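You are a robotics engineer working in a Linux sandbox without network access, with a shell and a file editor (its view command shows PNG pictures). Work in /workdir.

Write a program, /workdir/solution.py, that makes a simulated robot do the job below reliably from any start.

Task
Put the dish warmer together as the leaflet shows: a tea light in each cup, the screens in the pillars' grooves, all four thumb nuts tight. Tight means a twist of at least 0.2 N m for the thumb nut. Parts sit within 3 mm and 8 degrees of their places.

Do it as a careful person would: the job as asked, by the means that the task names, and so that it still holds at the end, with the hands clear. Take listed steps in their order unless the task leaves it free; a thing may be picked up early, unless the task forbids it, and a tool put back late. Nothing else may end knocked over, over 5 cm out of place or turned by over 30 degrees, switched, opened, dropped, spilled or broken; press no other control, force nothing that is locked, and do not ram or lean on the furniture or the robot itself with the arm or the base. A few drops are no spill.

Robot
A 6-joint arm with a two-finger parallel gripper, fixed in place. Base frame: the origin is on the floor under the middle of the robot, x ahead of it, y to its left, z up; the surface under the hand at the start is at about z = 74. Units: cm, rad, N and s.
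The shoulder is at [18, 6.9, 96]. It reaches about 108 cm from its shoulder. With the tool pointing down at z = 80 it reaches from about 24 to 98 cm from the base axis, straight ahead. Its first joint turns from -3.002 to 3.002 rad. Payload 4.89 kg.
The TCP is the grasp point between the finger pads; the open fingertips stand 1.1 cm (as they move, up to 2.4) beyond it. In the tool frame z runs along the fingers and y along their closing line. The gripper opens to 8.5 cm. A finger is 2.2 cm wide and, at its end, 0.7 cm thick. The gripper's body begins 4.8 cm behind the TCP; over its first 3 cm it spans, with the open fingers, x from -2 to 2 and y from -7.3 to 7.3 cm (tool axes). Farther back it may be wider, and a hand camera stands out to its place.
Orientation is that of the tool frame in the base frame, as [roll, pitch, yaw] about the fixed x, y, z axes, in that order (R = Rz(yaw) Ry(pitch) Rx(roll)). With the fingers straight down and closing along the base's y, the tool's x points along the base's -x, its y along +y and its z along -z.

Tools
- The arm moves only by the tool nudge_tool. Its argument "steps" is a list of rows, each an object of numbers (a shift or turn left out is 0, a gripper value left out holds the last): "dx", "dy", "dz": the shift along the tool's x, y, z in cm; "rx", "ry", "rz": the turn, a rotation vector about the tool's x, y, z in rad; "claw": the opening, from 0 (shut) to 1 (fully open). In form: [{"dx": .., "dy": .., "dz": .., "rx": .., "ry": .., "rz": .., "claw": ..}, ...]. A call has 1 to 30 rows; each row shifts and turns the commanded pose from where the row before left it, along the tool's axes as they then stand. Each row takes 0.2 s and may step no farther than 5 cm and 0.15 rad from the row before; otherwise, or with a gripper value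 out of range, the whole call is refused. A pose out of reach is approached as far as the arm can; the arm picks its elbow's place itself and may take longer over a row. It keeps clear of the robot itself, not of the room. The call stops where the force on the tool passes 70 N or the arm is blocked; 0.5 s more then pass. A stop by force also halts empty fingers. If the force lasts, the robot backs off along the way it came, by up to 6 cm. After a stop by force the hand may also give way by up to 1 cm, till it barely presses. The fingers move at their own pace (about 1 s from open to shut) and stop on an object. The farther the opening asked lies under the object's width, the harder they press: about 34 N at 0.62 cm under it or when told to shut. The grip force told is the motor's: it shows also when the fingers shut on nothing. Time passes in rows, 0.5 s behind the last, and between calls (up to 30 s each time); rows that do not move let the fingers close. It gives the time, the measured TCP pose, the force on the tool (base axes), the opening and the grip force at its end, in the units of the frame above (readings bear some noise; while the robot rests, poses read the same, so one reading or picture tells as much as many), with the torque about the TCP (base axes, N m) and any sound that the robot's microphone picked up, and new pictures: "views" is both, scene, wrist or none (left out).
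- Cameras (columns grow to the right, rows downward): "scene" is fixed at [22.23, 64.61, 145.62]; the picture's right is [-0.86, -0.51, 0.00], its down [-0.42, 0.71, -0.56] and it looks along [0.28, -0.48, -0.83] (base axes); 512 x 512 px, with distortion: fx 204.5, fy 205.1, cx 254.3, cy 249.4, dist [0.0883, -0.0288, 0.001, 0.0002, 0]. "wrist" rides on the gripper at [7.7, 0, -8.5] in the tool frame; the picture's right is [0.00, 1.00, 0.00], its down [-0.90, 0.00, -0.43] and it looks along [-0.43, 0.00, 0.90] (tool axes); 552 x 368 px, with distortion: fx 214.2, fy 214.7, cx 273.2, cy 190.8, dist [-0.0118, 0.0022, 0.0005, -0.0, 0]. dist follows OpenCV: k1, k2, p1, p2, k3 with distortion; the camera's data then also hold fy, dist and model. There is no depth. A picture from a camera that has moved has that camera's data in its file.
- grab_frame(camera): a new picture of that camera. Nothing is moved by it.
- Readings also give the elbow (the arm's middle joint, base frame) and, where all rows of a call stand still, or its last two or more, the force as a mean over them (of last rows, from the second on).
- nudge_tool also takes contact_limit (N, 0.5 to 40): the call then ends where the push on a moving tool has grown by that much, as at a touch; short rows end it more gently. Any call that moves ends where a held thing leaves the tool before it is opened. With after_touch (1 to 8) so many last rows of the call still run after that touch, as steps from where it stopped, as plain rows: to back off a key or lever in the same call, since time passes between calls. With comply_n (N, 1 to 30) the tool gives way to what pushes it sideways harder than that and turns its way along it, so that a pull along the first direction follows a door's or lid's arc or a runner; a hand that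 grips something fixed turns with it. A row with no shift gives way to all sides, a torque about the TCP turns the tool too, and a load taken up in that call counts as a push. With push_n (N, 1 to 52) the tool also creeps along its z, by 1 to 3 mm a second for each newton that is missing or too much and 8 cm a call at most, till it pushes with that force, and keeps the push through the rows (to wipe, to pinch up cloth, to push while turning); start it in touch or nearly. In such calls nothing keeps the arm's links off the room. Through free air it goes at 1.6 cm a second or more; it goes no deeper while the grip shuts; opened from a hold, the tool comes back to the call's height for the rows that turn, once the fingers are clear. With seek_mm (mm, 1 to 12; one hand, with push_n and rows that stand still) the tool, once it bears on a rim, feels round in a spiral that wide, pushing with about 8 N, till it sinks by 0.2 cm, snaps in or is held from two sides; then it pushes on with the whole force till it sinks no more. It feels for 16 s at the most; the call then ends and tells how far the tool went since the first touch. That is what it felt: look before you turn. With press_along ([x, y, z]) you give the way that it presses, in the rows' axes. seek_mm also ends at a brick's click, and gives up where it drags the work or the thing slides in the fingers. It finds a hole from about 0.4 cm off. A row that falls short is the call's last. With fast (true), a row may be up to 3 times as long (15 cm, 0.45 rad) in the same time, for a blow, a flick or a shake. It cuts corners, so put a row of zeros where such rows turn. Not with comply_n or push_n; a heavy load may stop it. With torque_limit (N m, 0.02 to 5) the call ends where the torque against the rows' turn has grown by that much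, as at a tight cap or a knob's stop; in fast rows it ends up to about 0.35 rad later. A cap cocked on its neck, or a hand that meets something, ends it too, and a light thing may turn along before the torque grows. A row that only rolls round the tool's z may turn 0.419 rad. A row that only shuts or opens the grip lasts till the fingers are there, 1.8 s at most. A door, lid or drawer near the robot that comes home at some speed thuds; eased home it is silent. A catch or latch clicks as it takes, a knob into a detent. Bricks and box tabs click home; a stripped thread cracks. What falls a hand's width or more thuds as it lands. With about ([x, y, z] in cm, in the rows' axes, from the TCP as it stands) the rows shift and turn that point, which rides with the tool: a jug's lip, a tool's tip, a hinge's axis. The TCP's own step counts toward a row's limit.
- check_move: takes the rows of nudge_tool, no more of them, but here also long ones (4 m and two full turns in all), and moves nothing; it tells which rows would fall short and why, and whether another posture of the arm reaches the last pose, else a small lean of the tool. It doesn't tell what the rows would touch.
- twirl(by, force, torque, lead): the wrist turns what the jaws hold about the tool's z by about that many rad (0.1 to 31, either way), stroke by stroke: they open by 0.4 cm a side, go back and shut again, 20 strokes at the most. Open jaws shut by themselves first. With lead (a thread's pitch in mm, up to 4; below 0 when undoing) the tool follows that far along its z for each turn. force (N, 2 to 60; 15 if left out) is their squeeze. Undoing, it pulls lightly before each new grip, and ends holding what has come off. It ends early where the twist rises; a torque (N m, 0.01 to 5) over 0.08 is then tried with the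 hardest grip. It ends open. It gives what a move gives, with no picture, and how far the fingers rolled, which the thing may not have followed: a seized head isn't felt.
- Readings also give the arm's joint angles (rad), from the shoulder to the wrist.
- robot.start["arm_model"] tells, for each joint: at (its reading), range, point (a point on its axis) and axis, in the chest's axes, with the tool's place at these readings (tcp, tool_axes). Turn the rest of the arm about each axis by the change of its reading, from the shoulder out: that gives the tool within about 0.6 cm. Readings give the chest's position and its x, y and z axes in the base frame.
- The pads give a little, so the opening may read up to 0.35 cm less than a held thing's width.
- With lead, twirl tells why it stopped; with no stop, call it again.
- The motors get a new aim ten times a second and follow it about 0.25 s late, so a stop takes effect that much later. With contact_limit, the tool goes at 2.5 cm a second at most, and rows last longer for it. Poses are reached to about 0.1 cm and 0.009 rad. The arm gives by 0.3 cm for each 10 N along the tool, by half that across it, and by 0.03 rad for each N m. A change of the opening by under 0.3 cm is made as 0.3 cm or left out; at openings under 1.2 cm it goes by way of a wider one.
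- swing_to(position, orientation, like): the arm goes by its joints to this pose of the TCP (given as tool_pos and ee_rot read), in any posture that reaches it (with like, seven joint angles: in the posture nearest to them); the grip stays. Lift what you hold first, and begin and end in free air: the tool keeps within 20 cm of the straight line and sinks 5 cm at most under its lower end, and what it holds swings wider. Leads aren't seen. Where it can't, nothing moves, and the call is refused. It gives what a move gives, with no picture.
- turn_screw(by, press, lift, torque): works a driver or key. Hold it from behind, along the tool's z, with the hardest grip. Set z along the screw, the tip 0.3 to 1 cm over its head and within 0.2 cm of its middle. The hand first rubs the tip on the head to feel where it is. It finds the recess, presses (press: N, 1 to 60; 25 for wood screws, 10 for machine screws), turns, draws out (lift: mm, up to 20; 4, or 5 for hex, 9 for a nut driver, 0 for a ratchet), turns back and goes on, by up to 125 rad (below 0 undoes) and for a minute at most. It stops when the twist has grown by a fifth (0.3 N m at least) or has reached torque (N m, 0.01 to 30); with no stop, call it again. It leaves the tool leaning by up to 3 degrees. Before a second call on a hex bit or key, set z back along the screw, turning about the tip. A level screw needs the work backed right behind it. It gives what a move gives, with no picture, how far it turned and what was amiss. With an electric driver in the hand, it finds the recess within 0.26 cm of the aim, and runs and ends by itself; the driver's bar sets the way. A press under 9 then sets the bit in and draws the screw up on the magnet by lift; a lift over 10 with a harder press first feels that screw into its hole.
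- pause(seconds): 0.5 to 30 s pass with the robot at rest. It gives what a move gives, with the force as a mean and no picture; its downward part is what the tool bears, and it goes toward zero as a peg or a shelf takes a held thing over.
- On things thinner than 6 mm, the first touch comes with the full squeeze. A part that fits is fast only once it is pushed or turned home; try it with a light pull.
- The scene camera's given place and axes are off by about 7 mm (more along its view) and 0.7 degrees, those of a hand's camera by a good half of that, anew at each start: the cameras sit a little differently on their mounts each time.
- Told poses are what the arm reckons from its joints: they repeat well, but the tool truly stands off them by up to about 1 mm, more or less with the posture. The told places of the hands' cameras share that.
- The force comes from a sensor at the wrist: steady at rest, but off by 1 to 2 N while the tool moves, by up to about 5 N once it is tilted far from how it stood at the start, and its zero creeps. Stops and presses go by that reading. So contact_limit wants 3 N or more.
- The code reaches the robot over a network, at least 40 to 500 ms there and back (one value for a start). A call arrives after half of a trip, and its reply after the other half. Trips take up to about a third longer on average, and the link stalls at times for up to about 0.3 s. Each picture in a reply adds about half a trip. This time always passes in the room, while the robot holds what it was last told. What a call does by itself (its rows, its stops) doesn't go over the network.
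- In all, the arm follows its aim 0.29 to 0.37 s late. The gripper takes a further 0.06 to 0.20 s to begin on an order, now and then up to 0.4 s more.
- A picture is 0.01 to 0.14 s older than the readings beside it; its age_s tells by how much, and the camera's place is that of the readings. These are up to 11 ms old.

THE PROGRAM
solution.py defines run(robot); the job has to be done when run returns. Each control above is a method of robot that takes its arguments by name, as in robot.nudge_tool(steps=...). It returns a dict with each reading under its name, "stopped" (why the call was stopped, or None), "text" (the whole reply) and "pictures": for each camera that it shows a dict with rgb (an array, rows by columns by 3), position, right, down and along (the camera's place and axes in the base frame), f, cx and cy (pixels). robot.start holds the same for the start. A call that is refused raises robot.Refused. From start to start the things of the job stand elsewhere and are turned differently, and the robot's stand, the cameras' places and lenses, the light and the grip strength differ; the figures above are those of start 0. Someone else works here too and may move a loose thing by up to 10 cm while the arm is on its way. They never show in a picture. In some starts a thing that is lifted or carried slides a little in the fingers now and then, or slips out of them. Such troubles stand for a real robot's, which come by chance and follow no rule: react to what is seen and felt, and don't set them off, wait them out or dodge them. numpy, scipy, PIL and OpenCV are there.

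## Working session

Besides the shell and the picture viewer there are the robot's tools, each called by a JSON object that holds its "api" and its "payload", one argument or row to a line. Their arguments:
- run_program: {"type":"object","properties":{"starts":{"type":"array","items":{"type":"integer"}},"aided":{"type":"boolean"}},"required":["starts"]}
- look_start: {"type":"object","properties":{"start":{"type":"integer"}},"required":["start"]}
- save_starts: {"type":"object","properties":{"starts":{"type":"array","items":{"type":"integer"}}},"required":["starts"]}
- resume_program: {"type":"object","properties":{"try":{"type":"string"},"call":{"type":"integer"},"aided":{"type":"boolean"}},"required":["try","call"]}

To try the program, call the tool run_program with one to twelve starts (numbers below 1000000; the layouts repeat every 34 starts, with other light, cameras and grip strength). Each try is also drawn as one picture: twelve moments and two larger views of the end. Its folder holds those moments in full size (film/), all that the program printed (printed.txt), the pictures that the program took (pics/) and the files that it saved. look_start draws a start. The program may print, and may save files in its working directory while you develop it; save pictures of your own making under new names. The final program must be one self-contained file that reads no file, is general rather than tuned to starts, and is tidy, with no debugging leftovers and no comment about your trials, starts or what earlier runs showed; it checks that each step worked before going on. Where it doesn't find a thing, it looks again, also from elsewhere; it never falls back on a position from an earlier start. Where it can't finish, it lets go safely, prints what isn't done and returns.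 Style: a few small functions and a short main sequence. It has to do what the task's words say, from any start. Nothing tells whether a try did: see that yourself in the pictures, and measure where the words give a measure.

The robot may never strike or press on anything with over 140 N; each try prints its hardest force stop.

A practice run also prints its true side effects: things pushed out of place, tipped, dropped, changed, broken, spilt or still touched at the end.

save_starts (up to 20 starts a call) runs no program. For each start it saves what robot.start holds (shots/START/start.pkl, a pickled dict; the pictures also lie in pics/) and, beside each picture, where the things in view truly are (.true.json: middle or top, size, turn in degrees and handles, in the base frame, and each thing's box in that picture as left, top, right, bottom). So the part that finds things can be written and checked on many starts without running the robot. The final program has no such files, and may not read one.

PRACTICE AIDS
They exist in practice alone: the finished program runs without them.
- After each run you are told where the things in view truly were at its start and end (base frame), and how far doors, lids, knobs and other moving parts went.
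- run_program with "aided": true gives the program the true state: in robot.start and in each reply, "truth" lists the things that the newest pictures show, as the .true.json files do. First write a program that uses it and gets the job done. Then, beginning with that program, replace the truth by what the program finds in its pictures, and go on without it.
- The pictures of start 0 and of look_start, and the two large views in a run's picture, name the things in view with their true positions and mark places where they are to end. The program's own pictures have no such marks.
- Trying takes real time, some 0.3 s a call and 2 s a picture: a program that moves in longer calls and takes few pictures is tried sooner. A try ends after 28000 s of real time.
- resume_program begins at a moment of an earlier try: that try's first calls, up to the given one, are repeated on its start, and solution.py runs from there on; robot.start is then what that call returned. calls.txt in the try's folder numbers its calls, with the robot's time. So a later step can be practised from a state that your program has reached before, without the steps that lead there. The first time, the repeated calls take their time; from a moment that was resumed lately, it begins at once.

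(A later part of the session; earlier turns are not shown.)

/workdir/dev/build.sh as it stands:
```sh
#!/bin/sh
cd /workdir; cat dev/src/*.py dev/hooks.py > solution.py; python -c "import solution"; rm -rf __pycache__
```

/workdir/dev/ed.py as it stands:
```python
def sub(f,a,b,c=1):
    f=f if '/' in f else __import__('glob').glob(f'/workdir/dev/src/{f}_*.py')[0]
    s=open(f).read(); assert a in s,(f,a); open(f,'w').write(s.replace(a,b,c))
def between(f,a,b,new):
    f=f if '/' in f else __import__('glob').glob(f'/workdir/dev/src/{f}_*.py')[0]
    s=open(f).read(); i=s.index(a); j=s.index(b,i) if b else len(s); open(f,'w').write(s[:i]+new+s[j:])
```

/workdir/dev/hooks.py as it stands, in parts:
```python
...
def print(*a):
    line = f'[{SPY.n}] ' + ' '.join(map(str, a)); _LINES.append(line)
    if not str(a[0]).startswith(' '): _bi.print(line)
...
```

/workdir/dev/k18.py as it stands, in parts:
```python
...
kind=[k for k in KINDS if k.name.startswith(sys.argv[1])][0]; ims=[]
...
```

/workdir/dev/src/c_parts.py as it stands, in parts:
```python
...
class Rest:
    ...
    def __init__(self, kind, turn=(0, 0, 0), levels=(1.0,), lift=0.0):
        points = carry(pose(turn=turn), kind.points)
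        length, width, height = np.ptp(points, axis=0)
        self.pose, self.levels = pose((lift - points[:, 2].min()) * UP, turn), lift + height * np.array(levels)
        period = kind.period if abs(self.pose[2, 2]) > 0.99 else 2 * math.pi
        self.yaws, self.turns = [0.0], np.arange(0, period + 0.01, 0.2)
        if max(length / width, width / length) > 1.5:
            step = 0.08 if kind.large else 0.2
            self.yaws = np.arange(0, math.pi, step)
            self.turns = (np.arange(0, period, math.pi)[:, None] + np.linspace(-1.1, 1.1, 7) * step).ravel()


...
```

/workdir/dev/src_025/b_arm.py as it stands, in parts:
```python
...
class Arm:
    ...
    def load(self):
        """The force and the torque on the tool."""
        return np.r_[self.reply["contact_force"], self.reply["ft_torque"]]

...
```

```bash
cd /workdir; cat dev/lv.py; cat dev/off.py; cat dev/k16.py; python - <<'E'
import pickle, numpy as np
L=pickle.load(open('runs/026_start10/log.pkl','rb'))
for e in L[508:548]:
    T=[(t['centre'],t['tilt']) for t in e.get('truth',[]) if t['name']=='thumb nut' and t['centre'][2]<80]
    W=[(np.round(p[:3,3],1).tolist(),np.round(p[2,:3],1).tolist()) for n,p,s,h in e['world']['things'] if n=='thumb nut' and s is None] if 'world' in e else ''
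    print(e['n'],e['call'],'/'.join(e['stack'][-3:]),np.round(e.get('tool_pos',[]),1),np.round(e.get('ee_rot',[]),2),e.get('gripper_width'),T,W)
E
```

```text
# lv.py run cols scale [crop] n... : pictures with the believed things drawn in
exec(open('/workdir/dev/dv.py').read())
KN={k.name:k for k in (*KINDS,RACK,LEAFLET)}
def things_of(w,T=None):
    out=[]
    for n,p,seat,held in w['things']:
        t=Thing(KN[n],T@w['grip'] if held and T is not None else p); t.seat=seat; t.held=held; out.append(t)
    return out
if __name__=='__main__':
    run,cols,sc=sys.argv[1],int(sys.argv[2]),float(sys.argv[3]); L=loadlog(run); P=[e for e in L if 'png' in e]; ims=[]; box=(0,0,552,368)
    final=pickle.load(open(sorted(glob.glob(f'/workdir/runs/{run}*'))[0]+'/state.pkl','rb'))
    for a in sys.argv[4:]:
        if ',' in a: box=tuple(map(int,a.split(','))); continue
        lo,hi=map(int,(a.split('-')*2)[:2])
        for i,e in enumerate(P):
            if lo<=e['n']<=hi:
                w=P[i+1]['world'] if i+1<len(P) else final; v=viewof(e,w['mount']); T=[t for t in things_of(w,v.tool) if t.kind in KINDS]
                im=cv2.resize(v.picture['rgb'][box[1]:box[3],box[0]:box[2],::-1],None,fx=sc,fy=sc,interpolation=cv2.INTER_CUBIC if sc>1 else cv2.INTER_AREA)
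                for t in T:
                    for p in v.project(v.edges(t,[o for o in T if o is not t])[0]) if len(v.edges(t,[o for o in T if o is not t])[0]) else []: cv2.circle(im,tuple(((p-box[:2]+.5)*sc-.5).round().astype(int).tolist()),1 if sc>2 else 0,(0,255,0),-1)
                cv2.putText(im,f"{e['n']} {e['stack'][-3] if len(e['stack'])>2 else ''} {(e['stack'] or [''])[-1]}",(5,18),0,0.55,(0,0,255),2); ims.append(im)
    tile(ims,cols)
# offline bench at a logged moment
exec(open('/workdir/dev/lv.py').read().split("if __name__")[0])
class FakeRobot:
    Refused=RuntimeError
def bench_at(run,n):
    d=sorted(glob.glob(f'/workdir/runs/{run}*'))[0]; L=pickle.load(open(d+'/log.pkl','rb')); S=pickle.load(open(d+'/state.pkl','rb'))
    r=FakeRobot(); r.start=[e for e in L if e['n']<=n and 'tool_pos' in e][-1]; b=Bench(r)
    w=next((e['world'] for e in L if e['n']>n and 'world' in e),S)
    b.things=things_of(w,b.arm.tool); b.mount=w['mount']; b.grip=w['grip']; b.held=next((t for t in b.things if t.held),None)
    b.seen,b.bare,b.white=S['seen'],S['bare'],S['white']; b.strayed={KN[k] for k in w['strayed']}
    b.base.riders=[t for t in b.things if t.seat is not None]; b.L=L
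    return b
exec(open('/workdir/dev/dv.py').read())
run,xyz=sys.argv[1],np.array(eval(sys.argv[2])); lo,hi=map(int,sys.argv[3].split('-')); R=float(sys.argv[4]); ims=[]
for e in loadlog(run):
    if 'png' in e and lo<=e['n']<=hi:
        v=viewof(e,e['world']['mount']); p=v.project(xyz); d=np.linalg.norm(xyz-v.camera[:3,3])
        if 15<p[0]<535 and 15<p[1]<353 and sample(v.clear,p[None])[0]>.5:
            r=int(R*214/d); x,y=p.astype(int); c=v.picture['rgb'][max(y-r,0):y+r,max(x-r,0):x+r,::-1]
            c=cv2.resize(c,(250,250),interpolation=cv2.INTER_CUBIC); cv2.putText(c,f"{e['n']} s{slant(v.camera,xyz):.1f} d{d:.0f}",(2,12),0,0.45,(0,0,255),1); ims.append((d,c))
tile([c for d,c in sorted(ims,key=lambda a:a[0])[:12]],6)
508 nudge_tool install/pick_out/survey [ 79.1 -11.8 104. ] [-3.14 -0.    2.98] 8.51 [([40.3, 14.0, 74.7], 180)] [([62.8, -9.5, 75.3], [-1.0, 0.0, 0.0])]
509 nudge_tool install/pick_out/survey [ 73.3  50.2 104. ] [ 3.14 -0.   -2.51] 8.51 [([40.3, 14.0, 74.7], 180)] [([62.7, -9.1, 75.3], [-1.0, 0.0, 0.0])]
510 nudge_tool install/pick_out/survey [ 49.2  44.5 104. ] [-3.14 -0.25 -2.34] 8.51 [([40.3, 14.0, 74.7], 180)] [([62.7, -9.1, 75.3], [-1.0, 0.0, 0.0])]
511 nudge_tool fetch/fetch/take [43.6  9.2 87.4] [ 3.14 -0.79  2.09] 4.42 [([40.3, 14.0, 74.7], 180)] 
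512 nudge_tool fetch/fetch/take [43.6  9.2 81.7] [-3.14 -0.78  2.09] 4.42 [([40.3, 14.0, 74.7], 180)] [([62.7, -9.1, 75.3], [-1.0, 0.0, 0.0]), ([40.5, 14.7, 75.5], [0.0, 0.0, -1.0])]
513 nudge_tool fetch/fetch/take [43.5  8.5 81.7] [-3.14 -0.78  2.09] 4.42 [([40.3, 14.0, 74.7], 180)] 
514 nudge_tool fetch/fetch/take [41.  12.8 76.8] [-3.14 -0.78  2.09] 4.42 [([40.3, 14.0, 74.7], 180)] 
515 nudge_tool fetch/fetch/take [41.  12.8 76.8] [ 3.14 -0.78  2.09] 0.0 [([39.5, 15.3, 74.8], 180)] [([62.7, -9.1, 75.3], [-1.0, 0.0, 0.0]), ([40.3, 14.0, 75.5], [0.0, 0.0, -1.0])]
516 nudge_tool free_hand/free_hand/let_go [41.  12.8 76.8] [-3.14 -0.78  2.09] 1.09 [([39.5, 15.4, 74.7], 180)] 
517 nudge_tool free_hand/free_hand/let_go [43.4  8.5 81.8] [-3.14 -0.78  2.09] 1.09 [([39.5, 15.4, 74.7], 180)] [([62.7, -9.1, 75.3], [-1.0, 0.0, 0.0])]
518 nudge_tool recover/look_again/look_below [45.   5.9 94.1] [ 3.14 -0.    2.09] 8.51 [([39.5, 15.4, 74.7], 180)] [([62.7, -9.1, 75.3], [-1.0, 0.0, 0.0])]
519 nudge_tool recover/look_again [ 63.4  26.9 101. ] [-3.14 -0.   -2.71] 8.51 [([39.5, 15.4, 74.7], 180)] [([62.7, -9.1, 75.3], [-1.0, 0.0, 0.0])]
520 nudge_tool install/pick_out/survey [ 55.3   8.  104. ] [-3.14 -0.25 -2.98] 8.51 [([39.5, 15.4, 74.7], 180)] [([63.0, -8.4, 75.3], [-1.0, 0.0, 0.0])]
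521 nudge_tool install/pick_out/survey [ 79.  -11.9 104. ] [-3.14 -0.    2.98] 8.51 [([39.5, 15.4, 74.7], 180)] [([62.7, -9.6, 75.3], [-1.0, 0.0, 0.0])]
522 nudge_tool install/pick_out/survey [ 73.5  50.1 104.1] [-3.14 -0.   -2.5 ] 8.51 [([39.5, 15.4, 74.7], 180)] [([63.1, -8.9, 75.3], [-1.0, 0.0, 0.0])]
523 nudge_tool install/pick_out/survey [ 49.2  44.5 104. ] [ 3.14 -0.25 -2.35] 8.51 [([39.5, 15.4, 74.7], 180)] [([63.1, -8.9, 75.3], [-1.0, 0.0, 0.0])]
524 nudge_tool install/take [39.5 15.4 87.3] [ 3.14  0.   -2.1 ] 4.32 [([39.5, 15.4, 74.7], 180)] 
525 nudge_tool install/take [39.5 15.5 83.9] [ 3.14  0.   -2.1 ] 4.32 [([39.5, 15.4, 74.7], 180)] [([63.1, -8.9, 75.3], [-1.0, 0.0, 0.0]), ([39.6, 15.4, 74.0], [0.0, 0.0, 1.0])]
526 nudge_tool fetch/fetch/take [41.2  9.2 81.7] [ 3.14  0.79 -1.32] 4.32 [([39.5, 15.4, 74.7], 180)] [([63.1, -8.9, 75.3], [-1.0, 0.0, 0.0]), ([39.6, 15.4, 75.5], [0.0, 0.0, -1.0])]
527 nudge_tool fetch/fetch/take [41.2  9.3 81.7] [ 3.14  0.79 -1.32] 4.32 [([39.5, 15.4, 74.7], 180)] 
528 nudge_tool fetch/fetch/take [39.9 14.1 76.7] [ 3.14  0.79 -1.32] 4.32 [([39.5, 15.4, 74.7], 180)] 
529 nudge_tool fetch/fetch/take [39.9 14.1 76.8] [ 3.14  0.78 -1.31] 2.59 [([39.5, 15.4, 74.8], 180)] [([63.1, -8.9, 75.3], [-1.0, 0.0, 0.0]), ([39.5, 15.4, 75.5], [0.0, 0.0, -1.0])]
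530 nudge_tool fetch/put_down/put_down [39.8 14.1 89.1] [ 3.14  0.79 -1.31] 2.59 [] 
531 nudge_tool fetch/put_down/put_down [50.1 23.7 88.7] [-2.94  0.   -1.05] 2.59 [] 
532 nudge_tool fetch/put_down/put_down [41.1 23.  88.4] [ 3.14 -0.78 -0.78] 2.59 [] 
533 nudge_tool fetch/put_down/put_down [41.1 23.  82.8] [-3.14 -0.78 -0.78] 2.59 [] [([63.1, -8.9, 75.3], [-1.0, 0.0, 0.0]), ([39.6, 15.4, 75.5], [-0.0, 0.0, -1.0])]
534 nudge_tool fetch/put_down/put_down [41.2 22.9 76.6] [-3.14 -0.78 -0.78] 2.59 [([42.6, 21.5, 75.3], 91)] 
535 nudge_tool put_down/put_down/let_go [41.2 22.9 76.6] [ 3.14 -0.78 -0.79] 3.71 [([42.6, 21.5, 75.3], 90)] 
536 nudge_tool put_down/put_down/let_go [37.6 26.4 81.5] [ 3.14 -0.78 -0.79] 3.71 [([42.6, 21.5, 75.3], 90)] [([63.1, -8.9, 75.3], [-1.0, 0.0, 0.0]), ([42.1, 22.0, 75.2], [0.3, 1.0, -0.0])]
537 nudge_tool fetch/fetch/look_below [35.5 28.6 94.1] [ 3.14 -0.   -0.78] 8.51 [([42.6, 21.5, 75.3], 90)] [([63.1, -8.9, 75.3], [-1.0, 0.0, 0.0])]
538 nudge_tool fetch/fetch/take [42.7 21.4 87.2] [-3.14  0.   -0.78] 4.32 [([42.6, 21.5, 75.3], 90)] 
539 nudge_tool fetch/fetch/take [42.6 21.4 83.8] [-3.14 -0.   -0.78] 4.32 [([42.6, 21.5, 75.3], 90)] [([63.1, -8.9, 75.3], [-1.0, 0.0, 0.0]), ([42.1, 22.0, 75.3], [-1.0, 0.0, 0.0])]
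540 nudge_tool fetch/fetch/take [42.6 21.5 83.7] [ 3.14 -0.   -0.79] 4.32 [([42.6, 21.5, 75.3], 90)] 
541 nudge_tool fetch/fetch/take [42.6 21.6 76.8] [ 3.14 -0.   -0.79] 4.32 [([42.6, 21.5, 75.3], 90)] 
542 nudge_tool fetch/fetch/take [42.6 21.6 76.8] [ 3.14 -0.   -0.79] 2.59 [([42.6, 21.5, 75.3], 90)] [([63.1, -8.9, 75.3], [-1.0, 0.0, 0.0]), ([42.1, 22.0, 75.3], [-1.0, 0.0, 0.0])]
543 nudge_tool fetch/put_down/put_down [42.1 21.9 81.9] [3.14 0.   1.46] 2.59 [] 
544 nudge_tool fetch/put_down/put_down [42.  22.  82.7] [3.14 0.   0.78] 2.59 [] [([63.1, -8.9, 75.3], [-1.0, 0.0, 0.0]), ([42.1, 22.1, 75.3], [-1.0, -0.0, 0.0])]
545 nudge_tool fetch/put_down/put_down [41.9 22.  76.8] [3.14 0.   0.78] 2.59 [([41.9, 22.0, 75.3], 90)] 
546 nudge_tool put_down/put_down/let_go [41.9 22.  76.8] [3.14 0.   0.78] 3.71 [([41.9, 22.0, 75.3], 90)] 
547 nudge_tool put_down/put_down/let_go [42.  22.  83.7] [3.14 0.   0.78] 3.71 [([41.9, 22.0, 75.3], 90)] [([63.1, -8.9, 75.3], [-1.0, 0.0, 0.0]), ([41.4, 21.5, 75.3], [-1.0, -0.0, -0.0])]
```

```bash
cd /workdir; python dev/lv.py 026_start10 4 1.6 160,110,400,330 598-607 688-690 943-953
```

```text
(no output)
```

View /workdir/dev/out/a.jpg

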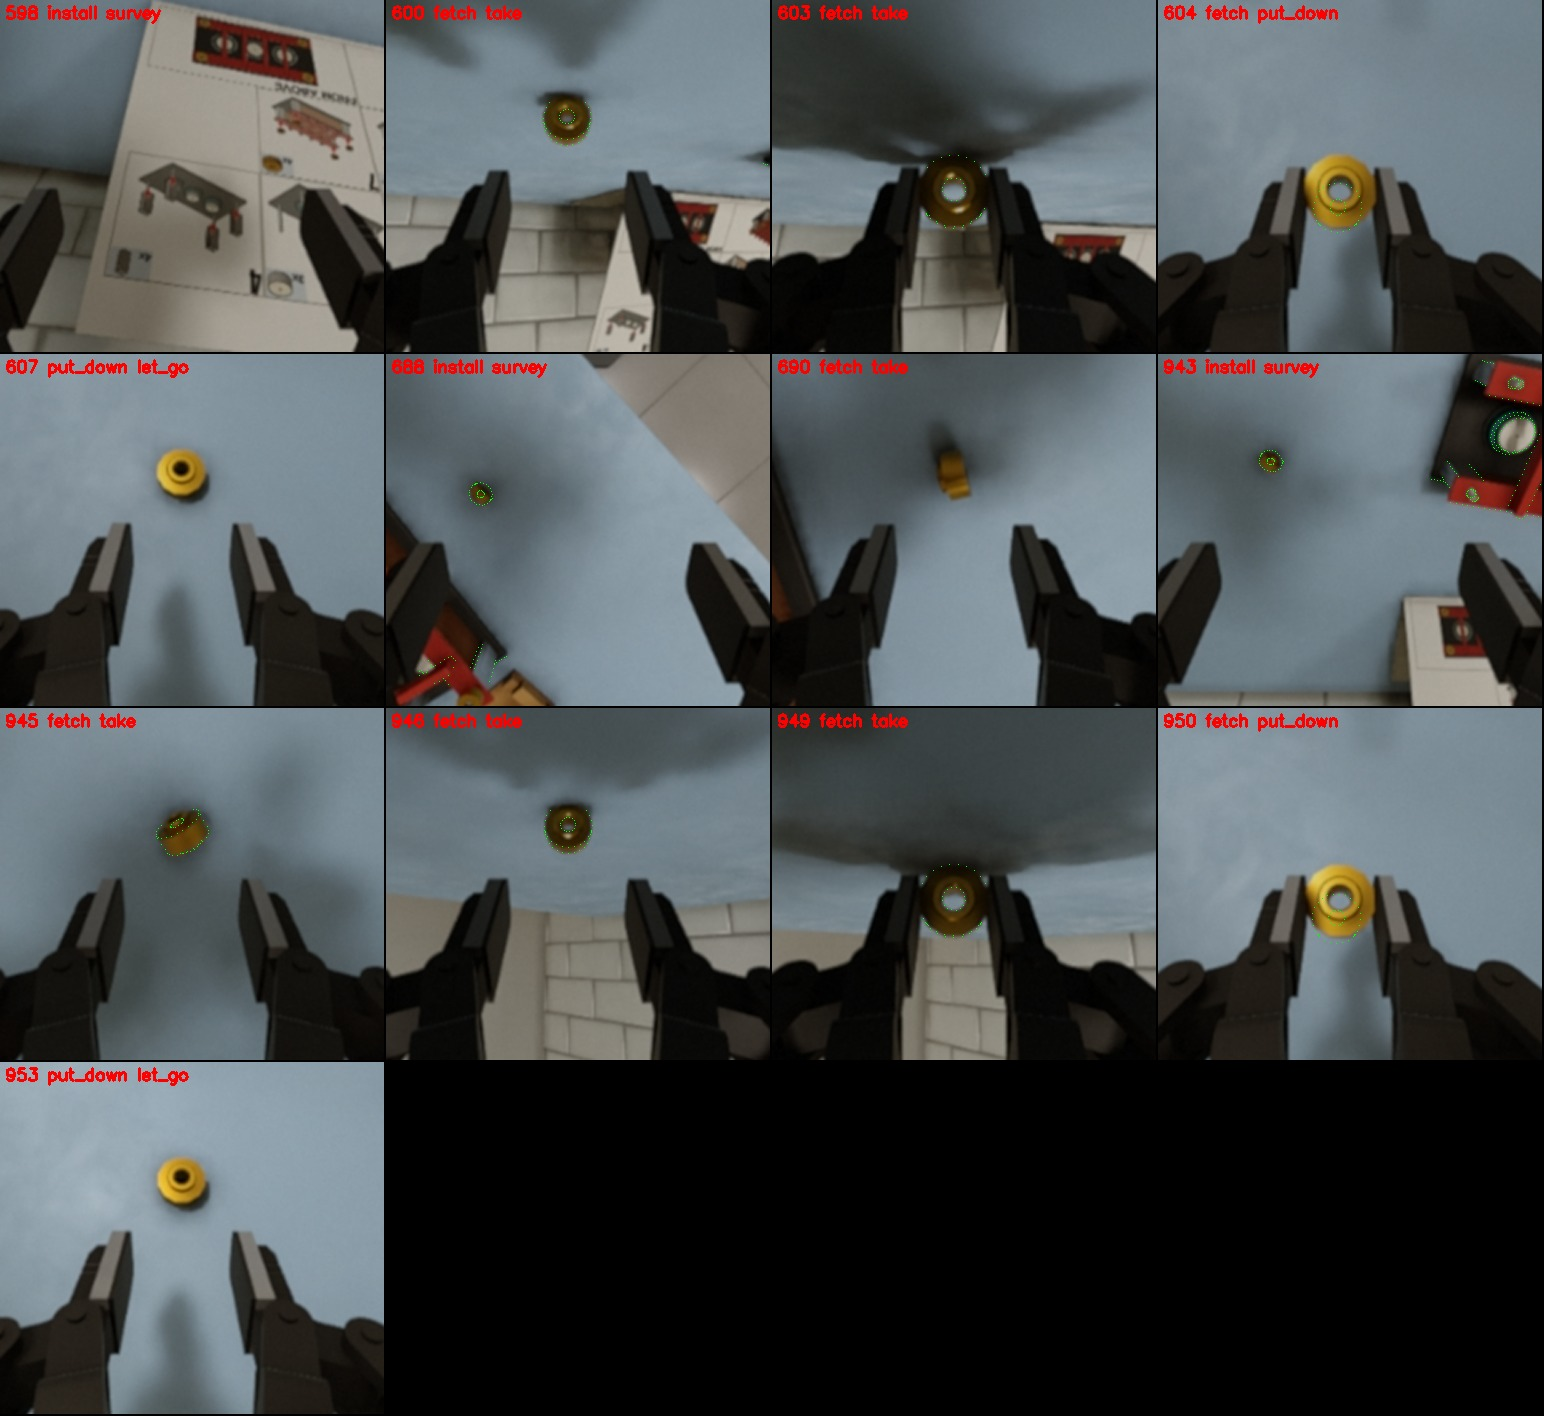

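```bash
cd /workdir; cat dev/k18.py; cat dev/dv.py; python dev/k18.py thumb 026_start10 42.3,23 688-690 852-854 | cut -c1-220; python dev/k18.py thumb 026_start10 64.6,-8.5 963-987 | cut -c1-220 | head -30
```

```text
# k18.py kind run "x,y" a-b : all rests tried round a place
exec(open('/workdir/dev/lv.py').read().split("if __name__")[0])
kind=[k for k in KINDS if k.name.startswith(sys.argv[1])][0]; ims=[]
def crop(v,t,txt):
    d=np.linalg.norm(t.middle-v.camera[:3,3]); p=v.project(t.middle); r=int(t.kind.size.max()*0.9*214/d)+3; x,y=p.astype(int)
    box=(max(x-r,0),max(y-r,0),min(x+r,552),min(y+r,368))
    if box[2]-box[0]<4 or box[3]-box[1]<4: return
    c=cv2.resize(draw(v,[t],sc=max(3,round(95/r)),box=box),(190,190),interpolation=cv2.INTER_AREA); cv2.putText(c,txt,(2,12),0,0.4,(0,0,255),1); ims.append(c)
for run,xy,rng in zip(*[iter(sys.argv[2:])]*3):
  c=np.array([*eval(xy),75.]); lo,hi=map(int,rng.split('-'))
  for e in loadlog(run):
    if 'png' in e and lo<=e['n']<=hi:
        v=viewof(e,e['world']['mount']); p=v.project(c)
        if slant(v.camera,c)>1.2 or sample(v.clear,p[None])[0]<.5: continue
        oth=[t for t in things_of(e['world'],v.tool) if t.gap(c)>0.5 or t.kind is not kind]; R=[]
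        for i,rest in enumerate(RESTS[kind]):
            r=[]
            for g,like in guesses(v,kind,rest,c,3):
                t=Thing(kind,g)
                if math.dist(t.middle[:2],c[:2])>3: continue
                s,sh=settle(t,v,1.0,rest.turns,oth); N=len(v.edges(t,oth)[0]); r.append(((s-.5)*N,s,like,on_table(t,v,oth),sh,i,t))
            if r: R.append(max(r,key=lambda a:a[0]))
        print(e['n'],f'd{np.linalg.norm(c-v.camera[:3,3]):.0f} s{slant(v.camera,c):.1f}',' | '.join(f'{x[5]}: {x[0]:.0f} s{x[1]:.2f} l{x[2]:.2f} t{x[3]:.1f}' for x in R))
        if R: x=max(R,key=lambda a:a[0]); crop(v,x[6],f"{e['n']} r{x[5]} {x[1]:.2f}")
tile(ims[:32],8)
import sys,pickle,glob,time,math
import numpy as np,cv2
np.set_printoptions(precision=3,suppress=True,linewidth=170)
for _f in sorted(glob.glob('/workdir/dev/src/[a-z]_*.py')): exec(compile(open(_f).read(),_f,'exec'))
NAMES={'candle cup':CUP,'tea light':TEA,'grooved pillar':PILLAR,'wind screen':SCREEN,'top grate':GRATE,'thumb nut':NUT,'warmer base':BASE}
def loadlog(run):
    return pickle.load(open(sorted(glob.glob(f'/workdir/runs/{run}*'))[0]+'/log.pkl','rb'))
def toolof(s): return pose(s['tool_pos'],Rotation.from_euler('xyz',s['ee_rot']).as_rotvec())
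def viewof(e,mount=np.eye(4)):
    p=dict(e['pic'],rgb=cv2.imdecode(e['png'],1)); v=View(p,toolof(e['state']),e['state']['gripper_width'],mount); v.e=e; return v
def tthing(t):
    k=NAMES[t['name']]; p=upright(t['centre'][0],t['centre'][1],t['foot_top_z'][0],math.radians(t['yaw']))
    return Thing(k,p@pose((-0.35,0,0)) if k is PILLAR else p)
def draw(v,things,sc=3,pad=14,box=None,others=()):
    uv=[v.project(v.edges(t,others)[0]) for t in things]; uv=np.vstack(uv+[np.zeros((0,2))]); h,w=v.clear.shape
    if box is None:
        if len(uv)==0: box=(0,0,w,h)
        else: box=(*np.clip(uv.min(0)-pad,0,[w-2,h-2]).astype(int),*np.clip(uv.max(0)+pad,2,[w,h]).astype(int))
    x0,y0,x1,y1=box
    im=cv2.resize(v.picture['rgb'][y0:y1,x0:x1,::-1],None,fx=sc,fy=sc,interpolation=cv2.INTER_CUBIC)
    for p in uv: cv2.circle(im,tuple(((p-[x0,y0]+.5)*sc-.5).round().astype(int).tolist()),1 if sc>2 else 0,(0,255,0),-1)
    return im
def tile(ims,cols,out='/workdir/dev/out/a.jpg'):
    rows=[]
    for r in range(0,len(ims),cols):
        h=max(i.shape[0] for i in ims[r:r+cols]); rows.append(np.hstack([cv2.copyMakeBorder(i,0,h-i.shape[0]+2,0,2,0) for i in ims[r:r+cols]]))
    w=max(r.shape[1] for r in rows)
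    cv2.imwrite(out,np.vstack([cv2.copyMakeBorder(r,0,0,0,w-r.shape[1],0) for r in rows]),[1,92])
688 d42 s0.3 0: 9 s0.70 l0.62 t1.0 | 1: -6 s0.43 l0.62 t1.0 | 2: 5 s0.58 l0.55 t1.0
690 d19 s0.4 0: -1 s0.48 l0.60 t0.9 | 1: -1 s0.49 l0.60 t0.9 | 2: -13 s0.30 l0.57 t0.9
964 d30 s0.4 0: 7 s0.65 l0.76 t1.0 | 1: -8 s0.40 l0.76 t1.0 | 2: 18 s0.79 l0.66 t1.0
965 d53 s0.9 0: 0 s0.50 l0.84 t0.9 | 1: -13 s0.34 l0.84 t0.9 | 2: -3 s0.46 l0.55 t1.0
967 d54 s1.0 0: -4 s0.42 l0.85 t0.8 | 1: -0 s0.49 l0.85 t0.8 | 2: -21 s0.25 l0.59 t0.8
970 d41 s0.3 0: -1 s0.47 l0.56 t1.0 | 1: -11 s0.36 l0.56 t1.0 | 2: -18 s0.24 l0.55 t1.0
971 d47 s0.7 0: 3 s0.56 l0.66 t0.9 | 1: -6 s0.43 l0.66 t0.9 | 2: 9 s0.64 l0.43 t1.0
975 d43 s0.4 0: -5 s0.39 l0.65 t1.0 | 1: -8 s0.40 l0.65 t1.0 | 2: -10 s0.35 l0.52 t1.0
976 d40 s0.4 0: -3 s0.44 l0.58 t1.0 | 1: -20 s0.25 l0.58 t1.0 | 2: -16 s0.25 l0.49 t1.0
978 d48 s0.7 0: 2 s0.55 l0.87 t0.9 | 1: -5 s0.44 l0.87 t0.9 | 2: 18 s0.81 l0.62 t0.9
981 d52 s0.9 0: -6 s0.36 l0.74 t1.0 | 1: -17 s0.27 l0.74 t0.9 | 2: -4 s0.42 l0.57 t0.9
983 d57 s1.1 0: 3 s0.56 l0.87 t0.8 | 1: -7 s0.41 l0.87 t0.8 | 2: 10 s0.68 l0.62 t0.9
986 d39 s0.1 0: 13 s0.78 l0.50 t1.0 | 1: 7 s0.59 l0.50 t1.0 | 2: 4 s0.55 l0.61 t1.0
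987 d19 s0.4 0: -6 s0.37 l0.75 t1.0 | 1: -10 s0.38 l0.75 t0.9 | 2: -16 s0.24 l0.64 t0.9
```

```bash
cd /workdir; cp -r dev/src dev/src_026; python - <<'E'
import sys; sys.path.insert(0,'dev')
from ed import *
sub('c','''            step = 0.08 if kind.large else 0.2
            self.yaws = np.arange(0, math.pi, step)
            self.turns = (np.arange(0, period, math.pi)[:, None] + np.linspace(-1.1, 1.1, 7) * step).ravel()
''','''            self.yaws = np.arange(0, math.pi, 0.08 if kind.large else 0.2)
        if kind.large:
            self.turns = np.linspace(-0.09, 0.09, 7)
''')
sub('c','np.arange(0, period + 0.01, 0.2)','np.arange(0, period + 0.01, math.pi / 18)')
E
python dev/k18.py thumb 026_start10 42.3,23 688-690 026_start10 42.3,23 852-854 026_start10 64.6,-8.5 963-987 026_start10 63.6,-7.5 917-949 026_start10 62.3,-9.3 596-603 | cut -c1-220
```

```text
688 d42 s0.3 0: 9 s0.70 l0.62 t1.0 | 1: -6 s0.43 l0.62 t1.0 | 2: 7 s0.60 l0.55 t1.0
690 d19 s0.4 0: -1 s0.48 l0.60 t0.9 | 1: -1 s0.49 l0.60 t0.9 | 2: 8 s0.62 l0.57 t1.0
852 d42 s0.3 0: 8 s0.66 l0.62 t1.0 | 1: -7 s0.41 l0.62 t1.0 | 2: 6 s0.59 l0.54 t1.0
854 d19 s0.4 0: -7 s0.36 l0.75 t1.0 | 1: -21 s0.23 l0.75 t1.0 | 2: 5 s0.58 l0.67 t1.0
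964 d30 s0.4 0: 7 s0.65 l0.76 t1.0 | 1: -8 s0.40 l0.76 t1.0 | 2: 18 s0.79 l0.66 t1.0
965 d53 s0.9 0: 0 s0.50 l0.84 t0.9 | 1: -13 s0.34 l0.84 t0.9 | 2: 9 s0.67 l0.55 t0.9
967 d54 s1.0 0: -4 s0.42 l0.85 t0.8 | 1: -0 s0.49 l0.85 t0.8 | 2: 9 s0.67 l0.59 t0.9
970 d41 s0.3 0: -1 s0.47 l0.56 t1.0 | 1: -11 s0.36 l0.56 t1.0 | 2: 5 s0.56 l0.55 t1.0
971 d47 s0.7 0: 3 s0.56 l0.66 t0.9 | 1: -6 s0.43 l0.66 t0.9 | 2: 15 s0.74 l0.43 t1.0
975 d43 s0.4 0: -5 s0.39 l0.65 t1.0 | 1: -8 s0.40 l0.65 t1.0 | 2: 13 s0.71 l0.52 t1.0
976 d40 s0.4 0: -3 s0.44 l0.58 t1.0 | 1: -20 s0.25 l0.58 t1.0 | 2: -2 s0.47 l0.49 t1.0
978 d48 s0.7 0: 2 s0.55 l0.87 t0.9 | 1: -5 s0.44 l0.87 t0.9 | 2: 18 s0.80 l0.62 t0.9
981 d52 s0.9 0: -6 s0.36 l0.74 t1.0 | 1: -17 s0.27 l0.74 t0.9 | 2: -8 s0.38 l0.57 t0.9
983 d57 s1.1 0: 3 s0.56 l0.87 t0.8 | 1: -7 s0.41 l0.87 t0.8 | 2: 10 s0.68 l0.62 t0.9
986 d39 s0.1 0: 13 s0.78 l0.50 t1.0 | 1: 7 s0.59 l0.50 t1.0 | 2: 4 s0.55 l0.61 t1.0
987 d19 s0.4 0: -6 s0.37 l0.75 t1.0 | 1: -10 s0.38 l0.75 t0.9 | 2: 9 s0.65 l0.64 t1.0
918 d30 s0.4 0: 5 s0.60 l0.75 t1.0 | 1: -7 s0.41 l0.75 t1.0 | 2: 15 s0.73 l0.65 t1.0
919 d52 s0.9 0: 1 s0.53 l0.84 t0.9 | 1: -8 s0.40 l0.84 t0.9 | 2: 13 s0.73 l0.53 t1.0
921 d54 s0.9 0: 5 s0.61 l0.84 t0.8 | 1: -1 s0.49 l0.84 t0.8 | 2: 9 s0.66 l0.54 t0.9
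923 d41 s0.3 0: -2 s0.46 l0.58 t1.0 | 1: -9 s0.38 l0.58 t1.0 | 2: -20 s0.27 l0.56 t1.0
924 d47 s0.6 0: 4 s0.58 l0.65 t0.9 | 1: 0 s0.50 l0.65 t1.0 | 2: 11 s0.68 l0.41 t1.0
929 d43 s0.4 0: -4 s0.43 l0.63 t1.0 | 1: -17 s0.28 l0.63 t0.9 | 2: 12 s0.69 l0.53 t1.0
930 d40 s0.4 0: -7 s0.34 l0.67 t1.0 | 1: -16 s0.28 l0.67 t1.0 | 2: 3 s0.54 l0.65 t1.0
931 d39 s0.1 0: 13 s0.78 l0.51 t1.0 | 1: 3 s0.54 l0.51 t1.0 | 2: -3 s0.45 l0.64 t1.0
932 d45 s0.6 0: -1 s0.47 l0.56 t1.0 | 1: -7 s0.41 l0.56 t1.0 | 2: -0 s0.50 l0.44 t1.0
936 d47 s0.7 0: 6 s0.63 l0.85 t0.9 | 1: -7 s0.41 l0.85 t1.0 | 2: 15 s0.76 l0.61 t1.0
941 d52 s0.9 0: -8 s0.34 l0.65 t0.9 | 1: -15 s0.31 l0.65 t0.8 | 2: -10 s0.33 l0.41 t0.9
943 d41 s0.5 0: 11 s0.74 l0.74 t1.0 | 1: -2 s0.48 l0.74 t1.0 | 2: 11 s0.68 l0.60 t1.0
945 d19 s0.4 0: -9 s0.31 l0.79 t1.0 | 1: -21 s0.24 l0.79 t1.0 | 2: 16 s0.76 l0.68 t1.0
596 d44 s0.5 0: 2 s0.55 l0.66 t1.0 | 1: -22 s0.22 l0.66 t1.0 | 2: 10 s0.66 l0.50 t1.0
```

View /workdir/dev/out/a.jpg

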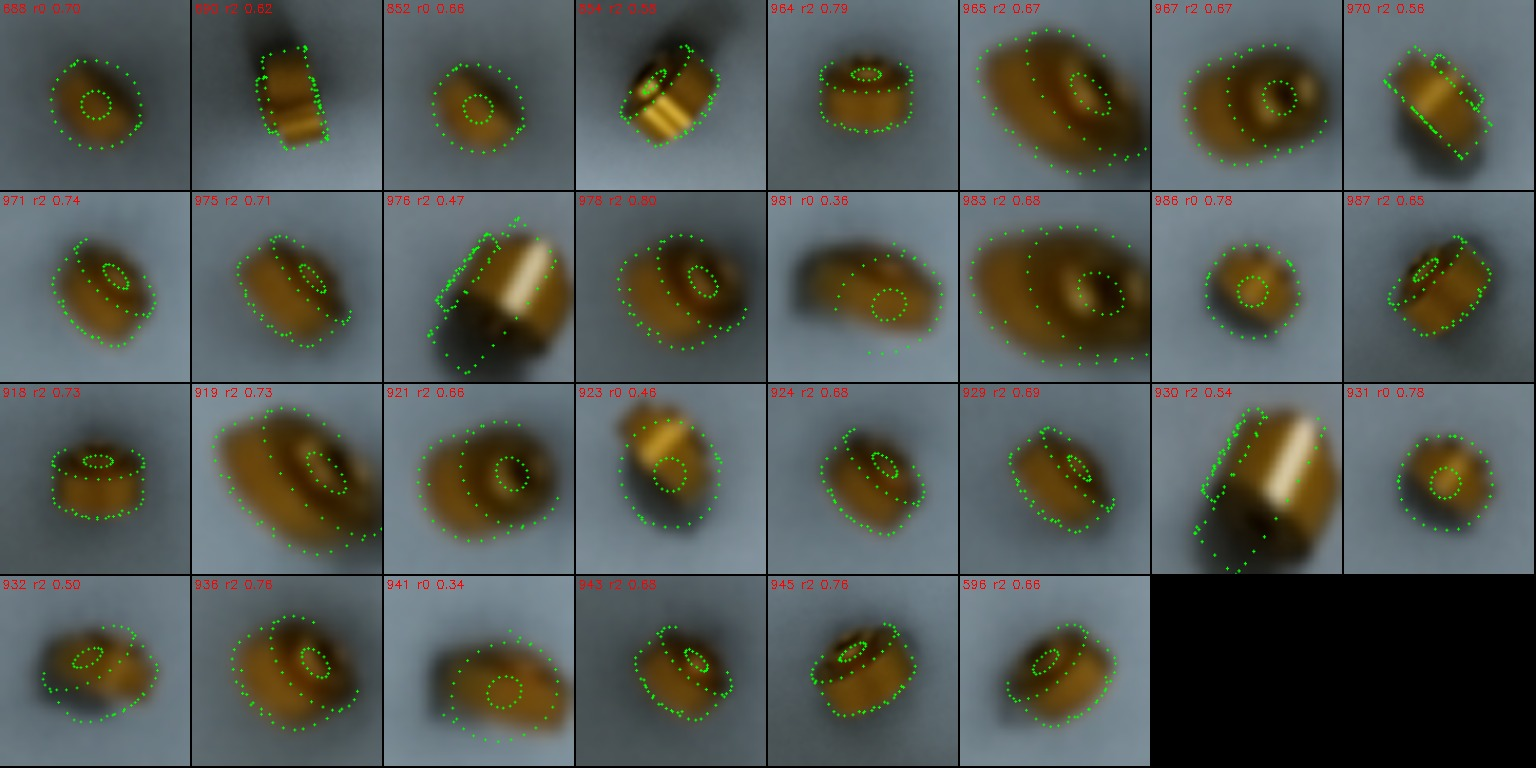

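```bash
cd /workdir; diff -r dev/src dev/src_026; cat dev/k17.py; cat dev/mkres.py; cat dev/ed.py
```

```text
diff -r dev/src/c_parts.py dev/src_026/c_parts.py
130c130
<         self.yaws, self.turns = [0.0], np.arange(0, period + 0.01, math.pi / 18)
---
>         self.yaws, self.turns = [0.0], np.arange(0, period + 0.01, 0.2)
132,134c132,134
<             self.yaws = np.arange(0, math.pi, 0.08 if kind.large else 0.2)
<         if kind.large:
<             self.turns = np.linspace(-0.09, 0.09, 7)
---
>             step = 0.08 if kind.large else 0.2
>             self.yaws = np.arange(0, math.pi, step)
>             self.turns = (np.arange(0, period, math.pi)[:, None] + np.linspace(-1.1, 1.1, 7) * step).ravel()
# k17.py strayed(0/1) every run... : sightings of small parts against the believed world
exec(open('/workdir/dev/lv.py').read().split("if __name__")[0])
import collections
class B: pass
b=B(); b.strayed=set(KINDS) if sys.argv[1]=='1' else set(); every=int(sys.argv[2]); C=collections.Counter(); ims=[]; t0=time.time(); nv=0
S=collections.defaultdict(list)
def crop(v,t,txt):
    d=np.linalg.norm(t.middle-v.camera[:3,3]); p=v.project(t.middle); r=int(t.kind.size.max()*0.9*214/d)+3; x,y=p.astype(int)
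    box=(max(x-r,0),max(y-r,0),min(x+r,552),min(y+r,368))
    if box[2]-box[0]<4 or box[3]-box[1]<4: return
    c=cv2.resize(draw(v,[t],sc=max(1,round(95/r)),box=box),(190,190)); cv2.putText(c,txt,(2,12),0,0.4,(0,0,255),1); ims.append(c)
for run in sys.argv[3:]:
    P=[e for e in loadlog(run) if 'png' in e]
    Q=[(e,P[i+1]['world']) for i,e in enumerate(P[:-1]) if 'world' in e and not np.allclose(e['world']['mount'],np.eye(4)) and not any(t[3] for t in e['world']['things'])][::every]
    for e,w in Q:
        v=viewof(e,w['mount']); T=things_of(w,v.tool); nv+=1
        for t in T: t.held=False
        for k in (CUP,TEA,NUT,PILLAR):
            loose=[t for t in T if t.kind is k and t.seat is None]; oth=[t for t in T if t not in loose]; got=[]
            for s in sightings(b,v,k,v.tool[:3,3],40,oth):
                if any(g.gap(s.middle)<=0.5 for g in got): continue
                got.append(s); m=[t for t in loose if t.gap(s.middle)<0.8]; up=s.pose[2,2]
                r='FP' if not m else 'ok' if up>0.9 else 'flip' if up<-0.9 else 'edge'
                d=np.linalg.norm(s.middle-v.camera[:3,3]); C[k.name,r,'near' if d<24 else 'far']+=1; sup=support(s,v,oth)[0]
                if r=='ok': S[k.name].append(sup)
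                elif not(k is TEA and r=='flip'): crop(v,s,f"{run[9:]}:{e['n']} {k.name[:3]} {r} {sup:.2f} d{d:.0f}")
            for t in loose:
                if [u for u in T if u.kind is BASE][0].gap(t.middle)>0 and slant(v.camera,t.middle)<1 and v.edges(t,[o for o in T if o is not t])[2]>0.8 and not any(g.gap(t.middle)<0.8 for g in got):
                    d=np.linalg.norm(t.middle-v.camera[:3,3]); C[k.name,'miss','near' if d<24 else 'far']+=1
print(nv,(time.time()-t0)/nv)
for k in sorted(C): print(k,C[k])
for k in S: print(k,np.percentile(S[k],[0,10,50,90]).round(2))
if ims: tile(ims[:48],8)
# mkres.py run call [extra.py]: solution.py that goes on from the world as believed at the first picture after that call
import sys,pickle,glob,zlib,base64,numpy as np,os
d=sorted(glob.glob(f'/workdir/runs/{sys.argv[1]}*'))[0]; n=int(sys.argv[2])
L=pickle.load(open(d+'/log.pkl','rb')); S=pickle.load(open(d+'/state.pkl','rb'))
w=dict(next((e['world'] for e in L if e['n']>n and 'world' in e),S))
prev=[e['world'] for e in L if e['n']<=n and 'world' in e][-1]
if any(t[3] for t in prev['things']) and not any(t[3] for t in w['things']): w=dict(prev)
for k in ('seen','bare','white'): w[k]=np.minimum(S[k]*4,255).astype(np.uint8)
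blob=base64.b64encode(zlib.compress(pickle.dumps(w))).decode()
os.system('/workdir/dev/build.sh')
extra=open(sys.argv[3]).read() if len(sys.argv)>3 else '''
def get_bearings(bench):
    restore(bench, BLOB)
'''
open('/workdir/solution.py','a').write(f'\nBLOB = {blob!r}\n'+extra)
def sub(f,a,b,c=1):
    f=f if '/' in f else __import__('glob').glob(f'/workdir/dev/src/{f}_*.py')[0]
    s=open(f).read(); assert a in s,(f,a); open(f,'w').write(s.replace(a,b,c))
def between(f,a,b,new):
    f=f if '/' in f else __import__('glob').glob(f'/workdir/dev/src/{f}_*.py')[0]
    s=open(f).read(); i=s.index(a); j=s.index(b,i) if b else len(s); open(f,'w').write(s[:i]+new+s[j:])
```

```bash
cd /workdir; grep -n "DROP\|Trouble\|fetch\|put down" runs/026_start8/lines.txt | cut -c1-230; for d in runs/021_* runs/022_*; do grep -H "DROP" $d/printed.txt 2>/dev/null | cut -c1-230; done
```

```text
19:[59] Trouble: stopped in row 5: the held thing left the tool; the commanded pose is now the measured one.
20:[63] DROP candle cup ['install', 'put_cup', 'bring', 'bring'] tool [ 53.1 -17.1  81. ] from [ 64.4 -54.9] on base [6.7 0.  7. ] [([53.1, -17.0, 76.0], 0), ([59.3, -19.5, 76.0], 0)]
22:[90] Trouble: no cup was found.
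24:[119] Trouble: no cup was found.
26:[148] Trouble: no cup was found.
28:[177] Trouble: no cup was found.
30:[206] Trouble: no cup was found.
32:[235] Trouble: no cup was found.
34:[264] Trouble: no cup was found.
runs/021_start4/printed.txt:[273] DROP top grate ['persist', 'install', 'drag'] tool [89.2 -4.4 77. ] from [111.6  -6.3] on base [29.8 11.9  3. ] [([103.4, -3.8, 75.1], 0)]
runs/022_start0/printed.txt:[435] DROP thumb nut ['persist', 'install', 'put_nut', 'bring'] tool [ 61.8 -17.6  87.9] from [ 61.8 -17.6] on base [-33.6  -0.4  13.9] [([75.8, 3.6, 74.7], 0), ([57.6, 27.7, 82.6], 0)]
runs/022_start1/printed.txt:[353] DROP thumb nut ['persist', 'install', 'put_nut', 'bring'] tool [ 36.6 -23.   87.8] from [ 36.6 -23. ] on base [-17.2  23.3  13.8] [([36.5, -32.0, 74.7], 180), ([56.2, -44.6, 74.7], 0)]
runs/022_start5/printed.txt:[44] DROP candle cup ['persist', 'install', 'put_cup', 'bring'] tool [ 39.1 -57.8  80.3] from [ 39.1 -57.8] on base [-35.7   6.1   6.3] [([39.1, -57.7, 74.8], 0), ([53.4, -78.5, 74.7], 0)]
runs/022_start5/printed.txt:[83] DROP candle cup ['persist', 'install', 'put_cup', 'bring'] tool [ 39.  -60.   87.9] from [ 39. -60.] on base [-37.2   4.6  13.9] [([39.5, -60.1, 74.8], 0), ([64.7, -42.9, 76.0], 0)]
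runs/022_start5/printed.txt:[182] DROP grooved pillar ['persist', 'install', 'put_on_rods', 'bring'] tool [ 46.9 -50.3  90.8] from [ 46.9 -50.4] on base [-24.8   6.5  16.8] [([47.5, -55.2, 75.3], 90), ([65.6, -64.2, 77.1], 0)]
runs/022_start9/printed.txt:[214] DROP wind screen ['persist', 'install', 'put_screen', 'bring'] tool [ 86.  -24.   83.2] from [ 86.8 -24.8] on base [18.9 -0.7  9.2] [([86.9, -24.8, 76.9], 0), ([90.5, -21.2, 76.9], 0)]
```

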